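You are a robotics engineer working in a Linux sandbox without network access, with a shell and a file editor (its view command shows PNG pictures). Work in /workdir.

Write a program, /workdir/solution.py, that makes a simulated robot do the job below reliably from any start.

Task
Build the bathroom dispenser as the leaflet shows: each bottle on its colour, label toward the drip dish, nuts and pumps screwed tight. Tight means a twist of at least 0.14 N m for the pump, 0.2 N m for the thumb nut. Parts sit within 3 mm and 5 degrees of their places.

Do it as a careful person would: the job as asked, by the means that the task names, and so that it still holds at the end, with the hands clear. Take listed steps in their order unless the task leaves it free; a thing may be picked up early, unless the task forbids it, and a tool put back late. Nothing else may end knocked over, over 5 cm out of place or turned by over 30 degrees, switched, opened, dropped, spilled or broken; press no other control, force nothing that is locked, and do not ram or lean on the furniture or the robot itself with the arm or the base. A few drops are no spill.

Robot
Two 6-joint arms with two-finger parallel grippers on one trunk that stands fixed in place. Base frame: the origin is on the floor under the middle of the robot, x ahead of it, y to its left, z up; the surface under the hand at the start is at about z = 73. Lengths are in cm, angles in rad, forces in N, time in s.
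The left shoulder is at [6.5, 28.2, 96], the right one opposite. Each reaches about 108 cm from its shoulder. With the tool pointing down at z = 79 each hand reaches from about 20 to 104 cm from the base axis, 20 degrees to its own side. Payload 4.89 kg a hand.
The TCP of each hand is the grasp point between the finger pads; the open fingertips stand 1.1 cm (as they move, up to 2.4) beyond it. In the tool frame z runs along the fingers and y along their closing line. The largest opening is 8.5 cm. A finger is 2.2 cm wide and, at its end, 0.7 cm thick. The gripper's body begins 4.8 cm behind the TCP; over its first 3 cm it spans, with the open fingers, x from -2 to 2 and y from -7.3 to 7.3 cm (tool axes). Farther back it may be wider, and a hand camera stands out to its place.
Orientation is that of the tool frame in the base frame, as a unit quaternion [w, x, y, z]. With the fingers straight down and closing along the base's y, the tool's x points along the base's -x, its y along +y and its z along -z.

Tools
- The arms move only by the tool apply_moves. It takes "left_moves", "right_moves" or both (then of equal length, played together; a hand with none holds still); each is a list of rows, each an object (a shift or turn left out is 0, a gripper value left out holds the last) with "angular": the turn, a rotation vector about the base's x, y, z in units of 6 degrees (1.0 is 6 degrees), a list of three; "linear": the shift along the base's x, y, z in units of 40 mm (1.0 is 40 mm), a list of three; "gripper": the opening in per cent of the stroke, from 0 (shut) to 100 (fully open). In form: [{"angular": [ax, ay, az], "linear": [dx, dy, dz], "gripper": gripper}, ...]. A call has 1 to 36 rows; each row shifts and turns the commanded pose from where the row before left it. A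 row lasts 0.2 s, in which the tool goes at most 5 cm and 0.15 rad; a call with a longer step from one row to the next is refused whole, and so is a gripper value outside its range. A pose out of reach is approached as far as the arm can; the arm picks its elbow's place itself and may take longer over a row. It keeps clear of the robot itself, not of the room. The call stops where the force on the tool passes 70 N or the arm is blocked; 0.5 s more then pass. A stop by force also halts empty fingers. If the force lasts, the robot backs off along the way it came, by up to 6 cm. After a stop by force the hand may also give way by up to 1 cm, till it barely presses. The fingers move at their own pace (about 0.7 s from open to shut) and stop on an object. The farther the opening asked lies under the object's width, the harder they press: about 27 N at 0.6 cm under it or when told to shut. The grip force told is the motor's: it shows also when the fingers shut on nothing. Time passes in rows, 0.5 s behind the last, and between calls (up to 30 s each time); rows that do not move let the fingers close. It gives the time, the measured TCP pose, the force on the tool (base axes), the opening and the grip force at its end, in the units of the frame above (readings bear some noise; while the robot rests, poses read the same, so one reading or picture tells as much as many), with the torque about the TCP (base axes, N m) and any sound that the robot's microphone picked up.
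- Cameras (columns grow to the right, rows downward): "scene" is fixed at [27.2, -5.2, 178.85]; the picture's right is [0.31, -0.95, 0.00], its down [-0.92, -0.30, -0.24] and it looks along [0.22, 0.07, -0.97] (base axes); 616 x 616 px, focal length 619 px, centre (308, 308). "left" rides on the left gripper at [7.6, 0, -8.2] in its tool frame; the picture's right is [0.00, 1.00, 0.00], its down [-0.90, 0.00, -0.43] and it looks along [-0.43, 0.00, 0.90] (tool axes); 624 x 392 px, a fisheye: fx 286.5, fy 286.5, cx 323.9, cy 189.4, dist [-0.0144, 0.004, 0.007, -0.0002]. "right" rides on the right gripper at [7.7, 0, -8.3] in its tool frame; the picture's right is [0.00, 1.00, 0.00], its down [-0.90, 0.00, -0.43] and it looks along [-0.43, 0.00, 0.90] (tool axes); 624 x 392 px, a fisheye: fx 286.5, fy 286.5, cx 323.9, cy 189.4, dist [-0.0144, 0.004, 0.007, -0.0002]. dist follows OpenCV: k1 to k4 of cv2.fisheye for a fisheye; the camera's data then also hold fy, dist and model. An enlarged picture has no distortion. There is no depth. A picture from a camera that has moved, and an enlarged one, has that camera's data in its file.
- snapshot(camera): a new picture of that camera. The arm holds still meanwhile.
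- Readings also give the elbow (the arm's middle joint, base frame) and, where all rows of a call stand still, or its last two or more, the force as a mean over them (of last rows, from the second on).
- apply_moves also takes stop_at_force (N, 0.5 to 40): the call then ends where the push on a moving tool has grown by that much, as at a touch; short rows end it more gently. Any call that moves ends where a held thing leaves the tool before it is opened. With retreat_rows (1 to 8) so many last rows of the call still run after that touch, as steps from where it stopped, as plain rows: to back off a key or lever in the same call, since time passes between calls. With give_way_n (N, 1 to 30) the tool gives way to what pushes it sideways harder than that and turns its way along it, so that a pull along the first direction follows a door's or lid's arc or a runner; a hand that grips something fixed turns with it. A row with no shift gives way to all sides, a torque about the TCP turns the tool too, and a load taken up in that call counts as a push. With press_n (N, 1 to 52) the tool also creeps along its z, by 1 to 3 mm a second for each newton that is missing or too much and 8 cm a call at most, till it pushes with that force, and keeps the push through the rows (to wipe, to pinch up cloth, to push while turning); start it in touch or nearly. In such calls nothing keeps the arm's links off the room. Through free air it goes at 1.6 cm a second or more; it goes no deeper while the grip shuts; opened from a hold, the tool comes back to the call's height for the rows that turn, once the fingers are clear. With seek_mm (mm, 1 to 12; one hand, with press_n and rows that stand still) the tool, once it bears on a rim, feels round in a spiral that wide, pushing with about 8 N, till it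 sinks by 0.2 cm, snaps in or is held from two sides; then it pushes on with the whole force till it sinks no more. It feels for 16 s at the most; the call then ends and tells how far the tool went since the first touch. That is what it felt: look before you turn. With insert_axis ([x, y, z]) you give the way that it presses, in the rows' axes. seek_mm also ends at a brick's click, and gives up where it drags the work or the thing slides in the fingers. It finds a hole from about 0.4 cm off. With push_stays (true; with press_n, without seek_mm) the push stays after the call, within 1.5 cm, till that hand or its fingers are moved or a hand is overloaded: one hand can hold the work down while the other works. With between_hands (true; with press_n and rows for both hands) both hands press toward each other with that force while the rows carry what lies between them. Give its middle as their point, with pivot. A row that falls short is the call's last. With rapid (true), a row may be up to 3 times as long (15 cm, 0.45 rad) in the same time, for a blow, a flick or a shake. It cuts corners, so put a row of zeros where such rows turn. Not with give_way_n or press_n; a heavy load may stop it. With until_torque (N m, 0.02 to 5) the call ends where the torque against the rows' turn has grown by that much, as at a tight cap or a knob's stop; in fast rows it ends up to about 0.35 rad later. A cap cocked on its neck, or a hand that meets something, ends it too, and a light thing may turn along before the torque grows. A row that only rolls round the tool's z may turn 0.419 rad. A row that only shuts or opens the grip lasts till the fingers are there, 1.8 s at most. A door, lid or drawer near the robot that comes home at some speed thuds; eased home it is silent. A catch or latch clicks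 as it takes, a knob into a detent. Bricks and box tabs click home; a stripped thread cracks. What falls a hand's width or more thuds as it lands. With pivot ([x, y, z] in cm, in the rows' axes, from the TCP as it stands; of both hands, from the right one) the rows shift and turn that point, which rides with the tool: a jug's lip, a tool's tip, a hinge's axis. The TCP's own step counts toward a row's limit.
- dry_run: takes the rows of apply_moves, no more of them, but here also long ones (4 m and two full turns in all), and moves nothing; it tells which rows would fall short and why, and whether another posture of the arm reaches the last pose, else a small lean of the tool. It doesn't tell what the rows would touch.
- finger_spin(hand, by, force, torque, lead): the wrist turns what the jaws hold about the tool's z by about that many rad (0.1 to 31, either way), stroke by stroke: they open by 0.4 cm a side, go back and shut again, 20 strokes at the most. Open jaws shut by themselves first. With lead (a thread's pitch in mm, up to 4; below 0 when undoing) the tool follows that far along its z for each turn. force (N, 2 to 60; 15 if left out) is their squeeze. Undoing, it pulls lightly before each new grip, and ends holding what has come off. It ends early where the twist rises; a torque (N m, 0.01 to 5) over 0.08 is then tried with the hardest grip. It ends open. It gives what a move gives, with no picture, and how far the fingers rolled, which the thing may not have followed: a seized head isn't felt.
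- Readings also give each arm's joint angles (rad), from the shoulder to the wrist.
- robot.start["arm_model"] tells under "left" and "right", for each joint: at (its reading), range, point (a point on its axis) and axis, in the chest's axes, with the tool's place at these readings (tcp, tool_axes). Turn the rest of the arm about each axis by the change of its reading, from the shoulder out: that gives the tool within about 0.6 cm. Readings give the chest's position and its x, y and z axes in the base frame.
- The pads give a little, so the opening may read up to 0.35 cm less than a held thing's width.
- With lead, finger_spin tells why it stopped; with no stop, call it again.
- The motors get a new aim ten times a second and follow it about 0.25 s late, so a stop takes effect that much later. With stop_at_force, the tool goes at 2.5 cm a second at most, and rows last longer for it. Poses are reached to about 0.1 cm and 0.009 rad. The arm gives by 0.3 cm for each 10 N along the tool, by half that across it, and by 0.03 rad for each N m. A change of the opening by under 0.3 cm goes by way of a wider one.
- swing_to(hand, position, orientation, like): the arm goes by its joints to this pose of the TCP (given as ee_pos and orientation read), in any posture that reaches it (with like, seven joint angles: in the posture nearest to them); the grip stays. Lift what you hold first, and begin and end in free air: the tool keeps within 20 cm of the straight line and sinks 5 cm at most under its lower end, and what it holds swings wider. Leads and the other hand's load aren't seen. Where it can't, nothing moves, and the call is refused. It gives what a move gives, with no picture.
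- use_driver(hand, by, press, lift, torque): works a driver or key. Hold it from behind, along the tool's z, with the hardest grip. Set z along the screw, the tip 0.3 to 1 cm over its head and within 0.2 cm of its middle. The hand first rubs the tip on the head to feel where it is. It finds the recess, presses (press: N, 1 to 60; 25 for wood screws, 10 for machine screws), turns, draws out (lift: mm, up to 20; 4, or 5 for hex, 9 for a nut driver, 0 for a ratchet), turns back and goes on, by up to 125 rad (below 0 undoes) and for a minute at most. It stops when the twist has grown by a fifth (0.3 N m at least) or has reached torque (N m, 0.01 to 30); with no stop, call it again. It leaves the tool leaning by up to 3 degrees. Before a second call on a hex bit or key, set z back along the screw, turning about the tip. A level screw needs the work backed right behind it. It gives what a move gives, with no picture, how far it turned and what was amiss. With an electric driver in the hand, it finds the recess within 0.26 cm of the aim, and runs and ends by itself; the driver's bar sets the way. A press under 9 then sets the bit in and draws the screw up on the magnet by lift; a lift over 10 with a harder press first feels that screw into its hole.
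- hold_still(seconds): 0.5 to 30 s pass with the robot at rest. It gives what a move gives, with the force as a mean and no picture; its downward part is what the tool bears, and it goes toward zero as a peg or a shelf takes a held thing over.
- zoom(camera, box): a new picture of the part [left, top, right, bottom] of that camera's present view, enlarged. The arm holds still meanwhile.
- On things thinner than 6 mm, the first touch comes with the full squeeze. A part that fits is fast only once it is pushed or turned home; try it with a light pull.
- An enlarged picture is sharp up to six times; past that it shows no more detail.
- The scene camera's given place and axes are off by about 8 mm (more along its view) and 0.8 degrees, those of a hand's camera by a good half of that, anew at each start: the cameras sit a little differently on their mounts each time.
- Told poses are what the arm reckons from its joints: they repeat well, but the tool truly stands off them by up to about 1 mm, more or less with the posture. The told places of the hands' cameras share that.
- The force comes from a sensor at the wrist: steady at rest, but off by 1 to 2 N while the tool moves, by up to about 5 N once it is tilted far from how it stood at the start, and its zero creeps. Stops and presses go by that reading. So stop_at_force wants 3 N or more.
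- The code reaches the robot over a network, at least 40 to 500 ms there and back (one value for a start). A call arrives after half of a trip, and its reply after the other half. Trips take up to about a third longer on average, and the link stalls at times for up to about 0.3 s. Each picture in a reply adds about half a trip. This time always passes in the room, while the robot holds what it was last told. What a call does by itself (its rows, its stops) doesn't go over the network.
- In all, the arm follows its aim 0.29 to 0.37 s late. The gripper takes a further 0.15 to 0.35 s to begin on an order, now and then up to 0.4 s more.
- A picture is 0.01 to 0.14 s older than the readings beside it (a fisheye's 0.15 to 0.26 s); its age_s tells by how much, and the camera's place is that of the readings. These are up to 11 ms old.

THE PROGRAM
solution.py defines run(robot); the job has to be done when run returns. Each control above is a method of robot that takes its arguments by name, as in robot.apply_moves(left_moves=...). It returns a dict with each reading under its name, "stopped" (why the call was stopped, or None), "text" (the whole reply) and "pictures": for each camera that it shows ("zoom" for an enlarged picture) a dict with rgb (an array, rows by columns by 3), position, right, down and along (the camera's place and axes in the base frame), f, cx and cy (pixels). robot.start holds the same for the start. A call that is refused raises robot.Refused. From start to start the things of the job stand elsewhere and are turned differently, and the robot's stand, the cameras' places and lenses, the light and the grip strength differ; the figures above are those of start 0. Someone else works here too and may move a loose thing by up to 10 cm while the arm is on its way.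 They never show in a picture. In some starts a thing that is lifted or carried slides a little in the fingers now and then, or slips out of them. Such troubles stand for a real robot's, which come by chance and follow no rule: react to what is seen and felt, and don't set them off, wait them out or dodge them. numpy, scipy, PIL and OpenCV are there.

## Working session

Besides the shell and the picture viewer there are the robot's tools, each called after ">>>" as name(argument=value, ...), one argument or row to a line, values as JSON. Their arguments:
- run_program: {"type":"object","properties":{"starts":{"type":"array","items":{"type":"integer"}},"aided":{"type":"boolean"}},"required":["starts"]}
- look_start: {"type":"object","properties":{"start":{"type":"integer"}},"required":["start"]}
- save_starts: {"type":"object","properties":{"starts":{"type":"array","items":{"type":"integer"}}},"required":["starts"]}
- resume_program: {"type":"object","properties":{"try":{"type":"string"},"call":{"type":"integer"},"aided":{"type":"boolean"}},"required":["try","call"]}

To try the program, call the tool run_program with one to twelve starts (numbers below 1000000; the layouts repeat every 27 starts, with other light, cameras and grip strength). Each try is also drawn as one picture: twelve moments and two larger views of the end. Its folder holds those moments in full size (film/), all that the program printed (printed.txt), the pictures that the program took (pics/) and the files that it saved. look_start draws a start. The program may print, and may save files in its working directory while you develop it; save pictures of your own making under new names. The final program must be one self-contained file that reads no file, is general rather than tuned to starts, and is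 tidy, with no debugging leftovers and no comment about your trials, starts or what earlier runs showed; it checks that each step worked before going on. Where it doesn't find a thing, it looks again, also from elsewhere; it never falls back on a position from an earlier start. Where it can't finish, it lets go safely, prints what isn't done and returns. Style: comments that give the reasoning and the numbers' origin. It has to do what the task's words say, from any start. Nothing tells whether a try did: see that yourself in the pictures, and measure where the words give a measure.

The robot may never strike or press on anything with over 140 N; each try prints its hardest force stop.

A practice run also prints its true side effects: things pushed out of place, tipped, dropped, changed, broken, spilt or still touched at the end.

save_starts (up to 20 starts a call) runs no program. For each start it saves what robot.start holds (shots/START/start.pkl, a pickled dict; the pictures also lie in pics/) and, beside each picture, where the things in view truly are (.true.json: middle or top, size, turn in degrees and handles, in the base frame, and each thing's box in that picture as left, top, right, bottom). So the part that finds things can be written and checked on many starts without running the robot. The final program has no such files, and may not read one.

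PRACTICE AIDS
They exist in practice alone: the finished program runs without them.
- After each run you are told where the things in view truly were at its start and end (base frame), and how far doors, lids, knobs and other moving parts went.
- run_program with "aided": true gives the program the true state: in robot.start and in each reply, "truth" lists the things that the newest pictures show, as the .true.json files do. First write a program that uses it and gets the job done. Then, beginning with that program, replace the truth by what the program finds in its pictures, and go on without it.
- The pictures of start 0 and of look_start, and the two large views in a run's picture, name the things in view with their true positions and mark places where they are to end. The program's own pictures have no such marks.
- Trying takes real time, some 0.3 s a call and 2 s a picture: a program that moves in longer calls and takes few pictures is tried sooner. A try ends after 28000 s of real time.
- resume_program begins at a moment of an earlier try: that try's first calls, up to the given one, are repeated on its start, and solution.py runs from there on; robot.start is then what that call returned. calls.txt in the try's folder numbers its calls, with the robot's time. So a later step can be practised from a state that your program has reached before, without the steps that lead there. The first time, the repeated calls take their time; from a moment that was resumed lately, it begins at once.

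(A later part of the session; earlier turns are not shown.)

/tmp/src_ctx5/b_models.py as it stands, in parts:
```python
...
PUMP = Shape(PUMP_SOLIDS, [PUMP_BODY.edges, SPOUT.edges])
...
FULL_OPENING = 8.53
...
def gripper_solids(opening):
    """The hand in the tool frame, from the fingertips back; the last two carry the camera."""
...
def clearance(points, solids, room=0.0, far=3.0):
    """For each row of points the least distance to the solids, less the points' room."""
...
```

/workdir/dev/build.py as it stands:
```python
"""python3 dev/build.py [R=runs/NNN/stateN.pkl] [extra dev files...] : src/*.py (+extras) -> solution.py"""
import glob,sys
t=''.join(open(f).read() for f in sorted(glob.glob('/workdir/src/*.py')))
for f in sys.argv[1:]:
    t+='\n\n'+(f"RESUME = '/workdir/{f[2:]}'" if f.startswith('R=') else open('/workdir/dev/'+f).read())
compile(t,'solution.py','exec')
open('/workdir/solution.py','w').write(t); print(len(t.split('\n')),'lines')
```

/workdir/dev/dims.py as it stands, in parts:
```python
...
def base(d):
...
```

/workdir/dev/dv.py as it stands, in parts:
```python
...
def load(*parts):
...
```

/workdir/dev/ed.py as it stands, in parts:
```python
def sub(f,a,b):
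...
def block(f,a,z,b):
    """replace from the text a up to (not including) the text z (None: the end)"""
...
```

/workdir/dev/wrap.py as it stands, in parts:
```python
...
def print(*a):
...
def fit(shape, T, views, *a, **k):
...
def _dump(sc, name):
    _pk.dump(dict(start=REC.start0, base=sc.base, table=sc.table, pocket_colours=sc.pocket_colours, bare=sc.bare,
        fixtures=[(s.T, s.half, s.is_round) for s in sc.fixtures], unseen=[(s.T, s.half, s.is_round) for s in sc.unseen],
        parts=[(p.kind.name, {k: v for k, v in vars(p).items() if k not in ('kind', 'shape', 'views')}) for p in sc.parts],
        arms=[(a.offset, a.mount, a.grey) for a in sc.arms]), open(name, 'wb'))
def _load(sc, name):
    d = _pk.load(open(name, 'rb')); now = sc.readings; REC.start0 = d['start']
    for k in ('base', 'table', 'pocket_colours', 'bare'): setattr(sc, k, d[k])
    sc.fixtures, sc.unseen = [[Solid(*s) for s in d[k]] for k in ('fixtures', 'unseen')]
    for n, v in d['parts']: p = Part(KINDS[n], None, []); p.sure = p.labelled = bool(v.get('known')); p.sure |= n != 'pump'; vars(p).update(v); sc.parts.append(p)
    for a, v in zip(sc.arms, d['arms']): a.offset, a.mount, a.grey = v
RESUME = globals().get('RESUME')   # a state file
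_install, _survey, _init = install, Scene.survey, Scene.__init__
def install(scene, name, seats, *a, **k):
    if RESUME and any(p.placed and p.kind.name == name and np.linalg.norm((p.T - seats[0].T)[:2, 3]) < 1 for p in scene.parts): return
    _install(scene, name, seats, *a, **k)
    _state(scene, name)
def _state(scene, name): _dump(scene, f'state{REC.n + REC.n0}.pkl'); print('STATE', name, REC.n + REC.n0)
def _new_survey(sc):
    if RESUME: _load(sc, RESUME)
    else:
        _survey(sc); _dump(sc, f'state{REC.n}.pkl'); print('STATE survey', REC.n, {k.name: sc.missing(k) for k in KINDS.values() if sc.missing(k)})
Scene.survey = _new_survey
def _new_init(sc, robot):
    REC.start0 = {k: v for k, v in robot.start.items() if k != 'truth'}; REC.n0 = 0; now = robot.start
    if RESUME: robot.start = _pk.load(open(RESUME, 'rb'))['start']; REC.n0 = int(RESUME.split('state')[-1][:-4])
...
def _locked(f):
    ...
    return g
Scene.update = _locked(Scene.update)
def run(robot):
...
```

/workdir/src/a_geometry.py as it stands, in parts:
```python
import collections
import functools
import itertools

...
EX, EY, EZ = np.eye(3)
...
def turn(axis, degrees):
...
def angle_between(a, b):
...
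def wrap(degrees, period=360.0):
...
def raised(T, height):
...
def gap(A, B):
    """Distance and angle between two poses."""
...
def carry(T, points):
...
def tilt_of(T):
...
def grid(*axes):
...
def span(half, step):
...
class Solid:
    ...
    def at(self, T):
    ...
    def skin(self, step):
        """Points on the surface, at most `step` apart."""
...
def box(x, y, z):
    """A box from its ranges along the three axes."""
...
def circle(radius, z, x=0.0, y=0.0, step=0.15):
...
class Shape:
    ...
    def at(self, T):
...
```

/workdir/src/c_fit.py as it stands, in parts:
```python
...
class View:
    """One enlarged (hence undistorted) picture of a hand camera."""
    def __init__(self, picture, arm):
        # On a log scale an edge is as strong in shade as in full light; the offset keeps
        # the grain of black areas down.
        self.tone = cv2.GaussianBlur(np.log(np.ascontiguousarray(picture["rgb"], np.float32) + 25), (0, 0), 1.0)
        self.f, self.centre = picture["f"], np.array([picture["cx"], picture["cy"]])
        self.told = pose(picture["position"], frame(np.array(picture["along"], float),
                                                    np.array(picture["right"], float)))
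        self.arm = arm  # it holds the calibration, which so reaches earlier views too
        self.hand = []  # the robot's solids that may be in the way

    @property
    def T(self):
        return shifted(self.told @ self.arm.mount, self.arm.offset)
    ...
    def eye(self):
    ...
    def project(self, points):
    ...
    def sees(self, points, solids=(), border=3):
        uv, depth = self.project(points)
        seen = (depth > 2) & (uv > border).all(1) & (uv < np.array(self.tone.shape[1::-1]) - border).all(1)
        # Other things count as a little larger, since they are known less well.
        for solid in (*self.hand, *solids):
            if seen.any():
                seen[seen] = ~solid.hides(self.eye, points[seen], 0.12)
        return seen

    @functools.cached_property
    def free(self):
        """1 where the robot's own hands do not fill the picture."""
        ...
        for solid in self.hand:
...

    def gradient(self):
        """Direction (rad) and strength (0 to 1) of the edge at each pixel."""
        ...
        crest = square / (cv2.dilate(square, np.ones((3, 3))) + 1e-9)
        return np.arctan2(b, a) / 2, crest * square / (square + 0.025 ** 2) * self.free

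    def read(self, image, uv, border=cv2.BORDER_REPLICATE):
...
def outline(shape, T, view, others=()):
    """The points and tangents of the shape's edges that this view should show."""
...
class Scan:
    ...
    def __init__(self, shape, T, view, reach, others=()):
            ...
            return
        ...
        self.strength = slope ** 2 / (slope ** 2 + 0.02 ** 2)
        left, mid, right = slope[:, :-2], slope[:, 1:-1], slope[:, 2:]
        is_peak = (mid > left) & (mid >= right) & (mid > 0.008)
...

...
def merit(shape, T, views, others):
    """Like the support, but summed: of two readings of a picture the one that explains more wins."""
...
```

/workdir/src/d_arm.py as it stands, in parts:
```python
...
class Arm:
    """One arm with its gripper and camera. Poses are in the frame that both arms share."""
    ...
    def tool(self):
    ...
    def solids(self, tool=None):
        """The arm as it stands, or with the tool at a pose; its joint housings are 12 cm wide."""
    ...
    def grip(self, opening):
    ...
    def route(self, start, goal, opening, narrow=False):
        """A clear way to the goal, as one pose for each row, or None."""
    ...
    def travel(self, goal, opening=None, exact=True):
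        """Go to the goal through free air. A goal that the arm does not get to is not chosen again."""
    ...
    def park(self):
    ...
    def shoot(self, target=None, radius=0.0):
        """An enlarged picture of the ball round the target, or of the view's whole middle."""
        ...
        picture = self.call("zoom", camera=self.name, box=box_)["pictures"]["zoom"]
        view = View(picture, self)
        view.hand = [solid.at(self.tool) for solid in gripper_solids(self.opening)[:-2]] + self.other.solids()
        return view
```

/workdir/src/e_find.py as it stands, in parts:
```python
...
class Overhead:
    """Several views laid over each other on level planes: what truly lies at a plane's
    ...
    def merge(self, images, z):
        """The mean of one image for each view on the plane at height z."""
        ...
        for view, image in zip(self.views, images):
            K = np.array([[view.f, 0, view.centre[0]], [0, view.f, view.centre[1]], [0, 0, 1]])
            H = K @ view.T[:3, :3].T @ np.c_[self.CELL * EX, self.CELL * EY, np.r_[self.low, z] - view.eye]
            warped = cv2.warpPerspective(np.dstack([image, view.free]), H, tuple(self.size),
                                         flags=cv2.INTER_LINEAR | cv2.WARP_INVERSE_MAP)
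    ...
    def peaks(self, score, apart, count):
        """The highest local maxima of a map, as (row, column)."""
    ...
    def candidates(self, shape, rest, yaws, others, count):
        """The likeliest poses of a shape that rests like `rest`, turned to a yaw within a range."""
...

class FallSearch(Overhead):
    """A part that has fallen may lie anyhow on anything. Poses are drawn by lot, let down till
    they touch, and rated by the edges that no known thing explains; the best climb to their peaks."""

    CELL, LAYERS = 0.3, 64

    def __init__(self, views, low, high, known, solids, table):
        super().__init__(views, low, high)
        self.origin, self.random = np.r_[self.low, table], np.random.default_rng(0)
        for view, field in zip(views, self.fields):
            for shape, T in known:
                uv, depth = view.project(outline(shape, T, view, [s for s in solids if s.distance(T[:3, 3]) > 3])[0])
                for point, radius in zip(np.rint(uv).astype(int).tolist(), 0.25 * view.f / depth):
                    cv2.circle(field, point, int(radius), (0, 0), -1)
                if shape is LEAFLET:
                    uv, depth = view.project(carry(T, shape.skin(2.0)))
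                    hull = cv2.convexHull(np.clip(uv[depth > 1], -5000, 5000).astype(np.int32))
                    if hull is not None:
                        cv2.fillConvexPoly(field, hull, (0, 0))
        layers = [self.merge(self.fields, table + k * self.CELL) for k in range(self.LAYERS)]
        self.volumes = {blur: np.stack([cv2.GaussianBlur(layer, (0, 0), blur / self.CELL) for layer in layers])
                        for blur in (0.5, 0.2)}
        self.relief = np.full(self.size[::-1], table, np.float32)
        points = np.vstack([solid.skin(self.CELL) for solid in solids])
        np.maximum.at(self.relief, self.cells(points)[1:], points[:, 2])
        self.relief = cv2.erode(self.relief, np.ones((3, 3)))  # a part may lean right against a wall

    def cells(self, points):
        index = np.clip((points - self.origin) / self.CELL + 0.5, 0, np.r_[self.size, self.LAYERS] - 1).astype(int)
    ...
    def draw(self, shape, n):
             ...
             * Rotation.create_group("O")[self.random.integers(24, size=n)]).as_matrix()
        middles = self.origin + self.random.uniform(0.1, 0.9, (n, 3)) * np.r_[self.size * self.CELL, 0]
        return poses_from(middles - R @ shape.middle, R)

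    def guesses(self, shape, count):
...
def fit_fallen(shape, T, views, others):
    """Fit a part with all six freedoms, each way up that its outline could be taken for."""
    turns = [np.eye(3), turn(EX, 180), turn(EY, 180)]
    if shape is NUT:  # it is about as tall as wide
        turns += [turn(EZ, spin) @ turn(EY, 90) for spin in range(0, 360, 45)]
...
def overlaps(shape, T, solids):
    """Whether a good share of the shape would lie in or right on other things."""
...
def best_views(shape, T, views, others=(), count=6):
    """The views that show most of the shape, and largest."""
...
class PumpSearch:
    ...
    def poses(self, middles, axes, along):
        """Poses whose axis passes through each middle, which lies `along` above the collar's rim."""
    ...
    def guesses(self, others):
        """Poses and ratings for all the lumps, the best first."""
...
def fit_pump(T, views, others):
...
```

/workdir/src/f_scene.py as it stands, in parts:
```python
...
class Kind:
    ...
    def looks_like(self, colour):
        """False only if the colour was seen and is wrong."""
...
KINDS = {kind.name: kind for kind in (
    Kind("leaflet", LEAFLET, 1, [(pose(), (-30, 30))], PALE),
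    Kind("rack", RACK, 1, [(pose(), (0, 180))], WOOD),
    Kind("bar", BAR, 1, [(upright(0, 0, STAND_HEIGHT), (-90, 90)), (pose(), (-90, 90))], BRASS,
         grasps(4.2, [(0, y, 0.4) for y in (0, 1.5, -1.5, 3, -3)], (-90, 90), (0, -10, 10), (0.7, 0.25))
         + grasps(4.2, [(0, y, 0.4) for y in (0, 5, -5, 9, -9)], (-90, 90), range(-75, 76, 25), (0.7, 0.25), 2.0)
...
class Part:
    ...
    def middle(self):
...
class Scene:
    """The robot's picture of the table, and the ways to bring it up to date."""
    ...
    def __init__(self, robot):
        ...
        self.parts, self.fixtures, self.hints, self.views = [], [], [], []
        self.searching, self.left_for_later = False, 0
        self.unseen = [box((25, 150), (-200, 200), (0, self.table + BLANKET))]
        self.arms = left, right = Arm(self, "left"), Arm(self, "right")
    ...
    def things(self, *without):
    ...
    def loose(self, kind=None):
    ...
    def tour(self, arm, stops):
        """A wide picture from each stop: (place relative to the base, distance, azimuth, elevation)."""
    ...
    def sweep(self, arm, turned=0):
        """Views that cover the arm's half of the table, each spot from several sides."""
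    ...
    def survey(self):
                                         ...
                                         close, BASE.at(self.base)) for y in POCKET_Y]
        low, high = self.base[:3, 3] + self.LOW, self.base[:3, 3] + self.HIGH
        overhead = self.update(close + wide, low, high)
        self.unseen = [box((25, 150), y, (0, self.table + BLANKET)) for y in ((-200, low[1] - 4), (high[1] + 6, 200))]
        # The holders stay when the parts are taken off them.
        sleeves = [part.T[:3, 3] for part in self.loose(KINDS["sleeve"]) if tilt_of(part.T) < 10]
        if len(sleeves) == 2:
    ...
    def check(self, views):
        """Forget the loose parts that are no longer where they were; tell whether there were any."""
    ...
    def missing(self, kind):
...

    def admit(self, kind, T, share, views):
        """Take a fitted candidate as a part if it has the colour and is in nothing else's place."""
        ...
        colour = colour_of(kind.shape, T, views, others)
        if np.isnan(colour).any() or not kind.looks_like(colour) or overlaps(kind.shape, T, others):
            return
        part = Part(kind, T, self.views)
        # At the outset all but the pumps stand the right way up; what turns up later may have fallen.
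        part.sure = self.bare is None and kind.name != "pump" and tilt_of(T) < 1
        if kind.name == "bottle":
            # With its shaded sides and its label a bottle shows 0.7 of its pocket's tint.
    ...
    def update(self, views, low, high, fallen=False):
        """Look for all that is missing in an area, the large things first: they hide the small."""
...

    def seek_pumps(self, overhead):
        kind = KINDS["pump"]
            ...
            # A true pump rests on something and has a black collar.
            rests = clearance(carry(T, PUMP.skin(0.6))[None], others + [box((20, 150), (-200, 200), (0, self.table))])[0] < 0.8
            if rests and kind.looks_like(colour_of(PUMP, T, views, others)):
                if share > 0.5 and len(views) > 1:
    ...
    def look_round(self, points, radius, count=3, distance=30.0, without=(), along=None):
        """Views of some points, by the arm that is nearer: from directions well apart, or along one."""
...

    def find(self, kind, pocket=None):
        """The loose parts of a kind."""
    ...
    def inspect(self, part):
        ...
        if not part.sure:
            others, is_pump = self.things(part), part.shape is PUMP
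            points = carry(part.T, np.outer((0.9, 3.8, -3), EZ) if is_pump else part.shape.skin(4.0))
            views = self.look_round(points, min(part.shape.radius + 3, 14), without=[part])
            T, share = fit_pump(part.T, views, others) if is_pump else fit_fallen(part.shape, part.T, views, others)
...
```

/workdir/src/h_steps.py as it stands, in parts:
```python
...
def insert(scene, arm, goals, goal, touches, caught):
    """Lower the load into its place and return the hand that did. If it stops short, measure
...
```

View /workdir/dev/v.png

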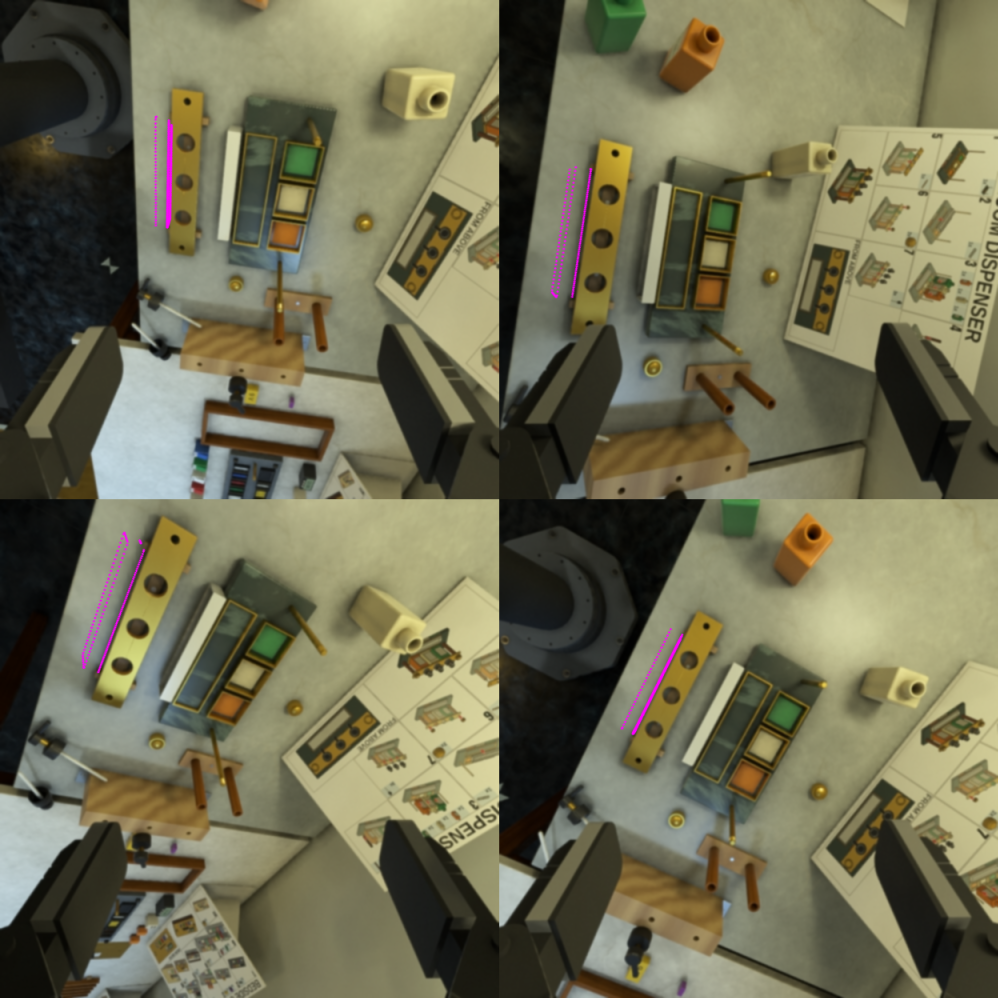

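```bash
cd /workdir && cat > /tmp/e1.py <<'EOF'
import sys; sys.path.insert(0,'dev')
from ed import *
sub('src/c_fit.py','''        self.hand = []  # the robot's solids that may be in the way
''','''        self.hand = []  # the robot's solids that may be in the way
        self.tool = None  # where the hand stood
        self.fresh = None  # if set, only the edges within this mask count
''')
block('src/c_fit.py','''    @functools.cached_property
    def free(self):''','''    def gradient(self):''','''    def homography(self, origin, step=1.0):
        """From steps along x and y, on the level plane through the origin, to pixels."""
        K = np.array([[self.f, 0, self.centre[0]], [0, self.f, self.centre[1]], [0, 0, 1]])
        return K @ self.T[:3, :3].T @ np.c_[step * EX, step * EY, origin - self.eye]

    def silhouette(self, solids):
        mask = np.zeros(self.tone.shape[:2], np.uint8)
        for solid in solids:
            uv, depth = self.project(solid.skin(2.0))
            if (depth > 1).any():
                hull = cv2.convexHull(np.clip(uv[depth > 1], -5000, 5000).astype(np.int32))
                cv2.fillConvexPoly(mask, hull, 1)
        return cv2.dilate(mask, np.ones((9, 9)))

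    @functools.cached_property
    def free(self):
        """1 where the robot's own hands do not fill the picture."""
        return 1 - self.silhouette(self.hand)

    def changes_since(self, earlier, table, solids):
        """This view with only those edges that differ from an earlier picture from the same
        place, or that lie on the solids."""
        H = earlier.homography(table * EZ) @ np.linalg.inv(self.homography(table * EZ))
        old = cv2.warpPerspective(earlier.tone, H, self.tone.shape[1::-1], borderMode=cv2.BORDER_REPLICATE,
                                  flags=cv2.INTER_LINEAR | cv2.WARP_INVERSE_MAP)
        new = self.tone - np.median(self.tone - old, axis=(0, 1))
        # The hand comes back to within 1 mm, so what stands tall may shift by 2 px.
        near = np.ones((5, 5))
        excess = np.maximum(new - cv2.dilate(old, near), cv2.erode(old, near) - new).max(2)
        view = copy.copy(self)
        view.fresh = cv2.dilate((excess > 0.05).astype(np.uint8), np.ones((9, 9))) | self.silhouette(solids)
        return view

''')
sub('src/c_fit.py','''        return np.arctan2(b, a) / 2, crest * square / (square + 0.025 ** 2) * self.free
''','''        strength = crest * square / (square + 0.025 ** 2) * self.free
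        return np.arctan2(b, a) / 2, strength if self.fresh is None else strength * self.fresh
''')
sub('src/c_fit.py','''        left, mid, right = slope''','''        if view.fresh is not None:
            self.strength *= view.read(view.fresh, lines[:, 1:-1])
        left, mid, right = slope''')
sub('src/a_geometry.py','import functools\n','import copy\nimport functools\n')
sub('src/d_arm.py','''        view = View(picture, self)
''','''        view = View(picture, self)
        view.tool = self.tool
''')
sub('src/e_find.py','''            K = np.array([[view.f, 0, view.centre[0]], [0, view.f, view.centre[1]], [0, 0, 1]])
            H = K @ view.T[:3, :3].T @ np.c_[self.CELL * EX, self.CELL * EY, np.r_[self.low, z] - view.eye]
''','''            H = view.homography(np.r_[self.low, z], self.CELL)
''')
block('src/e_find.py','class FallSearch','    def cells(self','''class FallSearch(Overhead):
    """A part that has fallen may lie anyhow on anything. Poses are drawn by lot, let down till
    they touch, and rated by the edges that no known part explains; the best climb to their peaks."""

    CELL, LAYERS = 0.3, 64

    def __init__(self, views, low, high, parts, solids, table):
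        super().__init__(views, low, high)
        self.origin, self.random = np.r_[self.low, table], np.random.default_rng(0)
        for view, field in zip(views, self.fields):
            for part in parts:
                uv, depth = view.project(outline(part.shape, part.T, view)[0])
                for point, radius in zip(np.rint(uv).astype(int).tolist(), 0.25 * view.f / depth):
                    cv2.circle(field, point, int(radius), (0, 0), -1)
        layers = [self.merge(self.fields, table + k * self.CELL) for k in range(self.LAYERS)]
        self.volumes = {blur: np.stack([cv2.GaussianBlur(layer, (0, 0), blur / self.CELL) for layer in layers])
                        for blur in (0.5, 0.2)}
        self.relief = np.full(self.size[::-1], table, np.float32)
        points = np.vstack([solid.skin(self.CELL) for solid in solids])
        np.maximum.at(self.relief, self.cells(points)[1:], points[:, 2])
        self.relief = cv2.erode(self.relief, np.ones((3, 3)))  # a part may lean right against a wall
        # Most poses are drawn where the views agree on an edge.
        self.odds = cv2.GaussianBlur(np.linalg.norm(self.volumes[0.2], axis=3).max(0) ** 3, (0, 0), 1 / self.CELL)

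''')
sub('src/e_find.py','''        middles = self.origin + self.random.uniform(0.1, 0.9, (n, 3)) * np.r_[self.size * self.CELL, 0]
''','''        odds = self.odds.ravel().astype(float) + 1e-9
        row, column = np.divmod(self.random.choice(len(odds), n, p=odds / odds.sum()), self.size[0])
        middles = self.origin + self.CELL * np.c_[column, row, 0 * row]
''')
EOF
python3 /tmp/e1.py; grep -n "FallSearch\|fallen\|search_near\|hints" src/*.py
```

```text
src/e_find.py:96:class FallSearch(Overhead):
src/e_find.py:97:    """A part that has fallen may lie anyhow on anything. Poses are drawn by lot, let down till
src/e_find.py:170:def fit_fallen(shape, T, views, others):
src/f_scene.py:119:        self.parts, self.fixtures, self.hints, self.views = [], [], [], []
src/f_scene.py:238:        self.hints.insert(0, (part.kind, part.middle))
src/f_scene.py:253:        # At the outset all but the pumps stand the right way up; what turns up later may have fallen.
src/f_scene.py:262:    def update(self, views, low, high, fallen=False):
src/f_scene.py:270:                    self.seek(kind, kind.rests[rests], overhead, fallen and kind.grasps and (low, high))
src/f_scene.py:283:                      for T in FallSearch(overhead.views, *area, known, others, self.table).guesses(kind.shape, 10)]
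src/f_scene.py:308:                    self.hints.append((kind, T[:3, 3]))
src/f_scene.py:357:    def search_near(self, place):
src/f_scene.py:361:        self.update(views, place - 20, place + 20, fallen=True)
src/f_scene.py:376:                self.hints = [hint for hint in self.hints if self.missing(hint[0])]
src/f_scene.py:377:                if self.hints:
src/f_scene.py:378:                    self.search_near(self.hints.pop(0)[1])
src/f_scene.py:379:            self.hints = []
src/f_scene.py:407:            T, share = fit_pump(part.T, views, others) if is_pump else fit_fallen(part.shape, part.T, views, others)
```

```bash
cd /workdir && cat > /tmp/e2.py <<'EOF'
import sys; sys.path.insert(0,'dev')
from ed import *
f='src/f_scene.py'
sub(f,'''        self.searching, self.left_for_later = False, 0
''','''        self.first_views, self.first_places = [], []
        self.searching, self.left_for_later = False, 0
''')
sub(f,'''        overhead = self.update(close + wide, low, high)
''','''        overhead = self.update(close + wide, low, high)
        self.first_views, self.first_places = close + wide, [(part.kind, part.T) for part in self.loose()]
''')
block(f,'    def update(self, views','    def seek_pumps','''    def update(self, views, low, high, kinds=KINDS.values()):
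        """Look for all that is missing in an area, the large things first: they hide the small."""
        overhead = Overhead(views, low, high)
        # At the outset the usual poses go first; later on all compete.
        for rests in (slice(1), slice(1, None)) if self.bare is None else (slice(None),):
            for kind in kinds:
                if self.missing(kind) and kind.shape is not PUMP:
                    self.choose(kind, self.resting(kind, kind.rests[rests], overhead))
                elif self.missing(kind) and not rests.start:
                    self.seek_pumps(overhead)
        return overhead

    def resting(self, kind, rests, overhead):
        """Fitted candidates in the kind's resting poses, each with its support and its views."""
        others, found = self.things(), []
        for rest, yaws in rests:
            for T in overhead.candidates(kind.shape, raised(rest, self.table), yaws, others, kind.count + 3):
                views = best_views(kind.shape, T, overhead.views, others)
                found.append((*fit(kind.shape, T, views, (0, 0, 3, 0.3, 0.3, 0.05), (0, 0, 1.5, 0.25, 0.25, 0), others), views))
        return found

    def choose(self, kind, found):
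        others = self.things()
        for T, share, views in sorted(found, key=lambda f: -merit(kind.shape, f[0], f[2], others)):
            self.admit(kind, T, share, views)

    def seek_moved(self, kind, pairs, low, high):
        """Look for a kind in any pose, in what has changed between pairs of pictures."""
        # It may also have come back to where it was.
        places = [solid for other, T in self.first_places if other is kind for solid in kind.shape.at(T)]
        changes = [new.changes_since(old, self.table, places) for new, old in pairs]
        others = self.things()
        search = FallSearch(changes, low, high, self.parts, others, self.table)
        found = self.resting(kind, kind.rests, search)
        for T in search.guesses(kind.shape, 8):
            views = best_views(kind.shape, T, changes, others)
            found.append((*fit_fallen(kind.shape, T, views, others), views))
        self.choose(kind, found)

''')
sub(f,'''        if np.isnan(colour).any() or not kind.looks_like(colour) or overlaps(kind.shape, T, others):
            return
        part = Part(kind, T, self.views)
''','''        if np.isnan(colour).any() or not kind.looks_like(colour) or overlaps(kind.shape, T, others):
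            return
        if self.bare is not None and not self.bears(kind.shape, T):
            return
        part = Part(kind, T, self.views)
''')
sub(f,'''    def admit(self, kind, T''','''    def bears(self, shape, T):
        """Whether a part at this pose rests on something, and is not sunk into it."""
        points, table = carry(T, shape.skin(0.6))[None], box((20, 150), (-200, 200), (0, self.table))
        # A pump's tube may go down a hole or the gap between two tables.
        return (-0.4 if shape is not PUMP else -np.inf) < clearance(points, self.things() + [table])[0] < 0.8

    def admit(self, kind, T''')
sub(f,'''            rests = clearance(carry(T, PUMP.skin(0.6))[None], others + [box((20, 150), (-200, 200), (0, self.table))])[0] < 0.8
            if rests and kind''','''            if self.bears(PUMP, T) and kind''')
block(f,'    def search_near(self','    def find(self','''    def revisit(self, earlier, low, high):
        """Take some of the first pictures again, and look in them for what is missing."""
        pairs = []
        for old in sorted(earlier, key=self.first_views.index):
            arm = old.arm
            arm.other.park()
            if arm.route(arm.tool, old.tool, FULL_OPENING):
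                arm.travel(old.tool, FULL_OPENING, exact=False)
                if np.less(gap(arm.tool, old.tool), (0.5, 1.5)).all():
                    pairs.append((arm.shoot(), old))
        self.views = [new for new, _ in pairs]
        self.check(self.views)
        for kind in KINDS.values():
            if kind.shape is PUMP and self.missing(kind) and pairs:
                self.seek_pumps(Overhead(self.views, low, high))
            if kind.grasps and self.missing(kind) and pairs:
                self.seek_moved(kind, pairs, low, high)

    def has_moved(self, kind):
        """Whether all of a kind were in the first pictures, so that one that is missing has moved."""
        return sum(other is kind for other, _ in self.first_places) == kind.count

    def search_near(self, kind, place):
        # Someone may have moved a thing by 10 cm, and a dropped one rolls.
        place, chosen = np.r_[place[:2], max(place[2], self.table + 3)], []
        points = place + grid(span(12, 4), span(12, 4), [0])
        for _ in range(5):
            chosen.append(max((view for view in self.first_views if view not in chosen), key=lambda view: (
                view.sees(points, self.things()).mean() + 0.2 * all(view.arm is other.arm for other in chosen)
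                + min([angle_between(view.eye - place, other.eye - place) for other in chosen] + [25]) / 80)))
        if any(other is kind for other, _ in self.first_places):
            self.revisit(chosen, place - 24, place + 24)
        if self.missing(kind) and (kind.shape is PUMP or not self.has_moved(kind)):
            self.views = self.look_round(place[None], 22, 4, 36)
            self.check(self.views)
            self.update(self.views, place - 20, place + 20, [kind])

    def search_everywhere(self, turned):
        low, high = self.base[:3, 3] + self.LOW, self.base[:3, 3] + self.HIGH
        if turned:
            self.views = []
            for arm in self.arms:
                arm.other.park()
                self.views += self.sweep(arm, turned) + self.tour(arm, [((2, 0, 0), 40, 0, 75)])
            self.check(self.views)
            self.update(self.views, low, high)
        elif any(self.missing(kind) and self.has_moved(kind) for kind in KINDS.values()):
            self.revisit(self.first_views, low, high)

    def search(self, found):
        """Seek whatever is missing, as it may be in the way: where it was last or was half seen,
        then everywhere, as at first and from new sides. `found` tells whether what is needed now is there."""
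        for turned in (0, 40, -40, None):
            for _ in range(4):
                self.hints = [hint for hint in self.hints if self.missing(hint[0])]
                if self.hints:
                    self.search_near(*self.hints.pop(0))
            self.hints = []
            # What these searches did not show may lie under something, and is left for later.
            lacking = sum(self.missing(kind) for kind in KINDS.values())
            if turned is None or (found() and lacking <= self.left_for_later):
                self.left_for_later = lacking
                return
            self.search_everywhere(turned)

''')
sub(f,'''        low, high = self.base[:3, 3] + self.LOW, self.base[:3, 3] + self.HIGH
        overhead = self.update(close + wide, low, high)
        self.first_views, self.first_places = close + wide, [(part.kind, part.T) for part in self.loose()]
''','''        low, high = self.base[:3, 3] + self.LOW, self.base[:3, 3] + self.HIGH
        self.views = self.first_views = close + wide
        overhead = self.update(self.views, low, high)
        self.first_places = [(part.kind, part.T) for part in self.loose()]
''')
sub(f,'''            others, is_pump = self.things(part), part.shape is PUMP
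            points = carry(part.T, np.outer((0.9, 3.8, -3), EZ) if is_pump else part.shape.skin(4.0))
''','''            points = carry(part.T, np.outer((0.9, 3.8, -3), EZ) if part.shape is PUMP else part.shape.skin(4.0))
''')
sub(f,'''            T, share = fit_pump(part.T, views, others) if is_pump else fit_fallen(part.shape, part.T, views, others)
''','''            T, share = fit_fallen(part.shape, part.T, views, self.things(part))
''')
sub('src/e_find.py','''    turns = [np.eye(3), turn(EX, 180), turn(EY, 180)]
''','''    if shape is PUMP:
        return fit_pump(T, views, others)
    turns = [np.eye(3), turn(EX, 180), turn(EY, 180)]
''')
sub('dev/wrap.py',"""    _pk.dump(dict(start=REC.start0,""","""    _pk.dump(dict(first=getattr(sc, 'first_run', None) or _os.getcwd(), first_places=[(k.name, T) for k, T in sc.first_places], start=REC.start0,""")
sub('dev/wrap.py',"""    for a, v in zip(sc.arms, d['arms']): a.offset, a.mount, a.grey = v
""","""    for a, v in zip(sc.arms, d['arms']): a.offset, a.mount, a.grey = v
    sc.first_run = run = d.get('first') or _os.path.dirname(name)
    n = min(int(f[5:-4]) for f in _os.listdir(run) if f.startswith('state'))
    sc.first_places = [(KINDS[k], T) for k, T in d.get('first_places') or [(k, v['T']) for k, v in _pk.load(open(f'{run}/state{n}.pkl', 'rb'))['parts'] if KINDS[k].grasps]]
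    with open(run + '/rec.pkl', 'rb') as f:
        _pk.load(f)
        for _ in range(n):
            nm, k, r = _pk.load(f)
            if 'left_ee_pos' in r: sc.readings = r
            if nm == 'zoom':
                arm = sc.arms[k['camera'] == 'right']; p = r['pictures']['zoom']
                v = View({**p, 'rgb': cv2.imdecode(p['rgb'], 1)}, arm); v.tool = arm.tool
                v.hand = [s.at(arm.tool) for s in gripper_solids(arm.opening)[:-2]] + arm.other.solids(); sc.first_views.append(v)
    sc.first_views = sc.first_views[-18:]; sc.readings = now
""")
sub('dev/wrap.py',"Scene.update = _locked(Scene.update)","Scene.update = _locked(Scene.update); Scene.seek_moved = _locked(Scene.seek_moved)")
EOF
python3 /tmp/e2.py
cat > dev/drop.py <<'EOF'
# ---- dev only: lets go of parts on their way, to exercise the recovery ----
DROP = globals().get('DROP', 0.5)
_rnd = np.random.default_rng(int(__import__('os').getcwd().split('start')[-1]) + int(__import__('os').getcwd().split('/')[-1][:3]) * 1000)
_play, _travel, _bring, _install0 = Arm.play, Arm.travel, bring, install
_armed = [0]
def install(scene, name, *a, **k):
    _armed[0] = int(_rnd.random() < {'dish': 1, 'bar': 1, 'bottle': .4, 'sleeve': .6, 'nut': .7, 'pump': .4}[name] * 2 * DROP)
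    _install0(scene, name, *a, **k)
def _new_travel(self, *a, **k):
    self.on_way = True
    try: _travel(self, *a, **k)
    finally: self.on_way = False
def _new_play(self, poses, opening=None, rest=0, **o):
    if _armed[0] and self.load is not None and getattr(self, 'on_way', 0) and len(poses) > 4:
        _armed[0] = 0; k = int(_rnd.integers(0, len(poses) - 2))
        if k: _play(self, poses[:k])
        w = self.load.width
        _play(self, poses[k:k + 3], w + 1.0)
        print(f'INJECT {self.load.kind.name} at', self.tool[:3, 3].round(0), f'{k}/{len(poses)}')
        self.grip(0)
        return 'stopped: what it held has left the tool'
    return _play(self, poses, opening, rest, **o)
Arm.travel, Arm.play = _new_travel, _new_play
_inspect = Scene.inspect
def _new_inspect(self, part):
    was = part.sure; T0 = part.T; _inspect(self, part)
    if not was:
        ts = [t for t in REC.last_truth if part.kind.name in t['name']]
        t = min(ts, key=lambda t: np.linalg.norm(part.middle - t['centre']), default={'centre': 0 * EZ})
        print(f"FOUND {part.kind.name} @{REC.n} {part.middle.round(1)} tilt {tilt_of(T0):.0f}>{tilt_of(part.T):.0f} err {np.linalg.norm(part.middle - t['centre']):.1f} true tilt {t.get('tilt')}")
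Scene.inspect = _new_inspect
EOF
python3 dev/build.py drop.py wrap.py; grep -h "left the\|slip" runs/024*/log.txt | cut -c1-250 | head
```

```text
2623 lines
   [52] 118s/161r apply_ l n36  p[63.06, 2.91, 97.13] F[-0.4, -0.4, -0.3] Tz0.0 op0.0/17.7 stopped in row 30 (left hand): the held thing left the tool; the commanded pose is now the measured one heard: thud stopped in row 30 (left hand): the held thi
! Trying again, since the left arm was stopped in row 30 (left hand): the held thing left the tool.
! Trying again, since the dish has left the fingers.
   [106] 271s/480r apply_ l n35  p[69.86, 10.11, 103.72] F[0.2, 1.5, -1.2] Tz0.0 op0.0/26.8 stopped in row 20 (left hand): the held thing left the tool; the commanded pose is now the measured one heard: thud stopped in row 20 (left hand): the held th
! Trying again, since the left arm was stopped in row 20 (left hand): the held thing left the tool.
! Trying again, since the bottle has left the fingers.
   [152] 384s/628r apply_ l n25  p[62.64, 15.93, 92.88] F[0.0, 1.0, -1.0] Tz0.01 op0.0/26.3 stopped in row 11 (left hand): the held thing left the tool; the commanded pose is now the measured one heard: thud stopped in row 11 (left hand): the held th
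! Trying again, since the left arm was stopped in row 11 (left hand): the held thing left the tool.
! Trying again, since the bottle has left the fingers.
```

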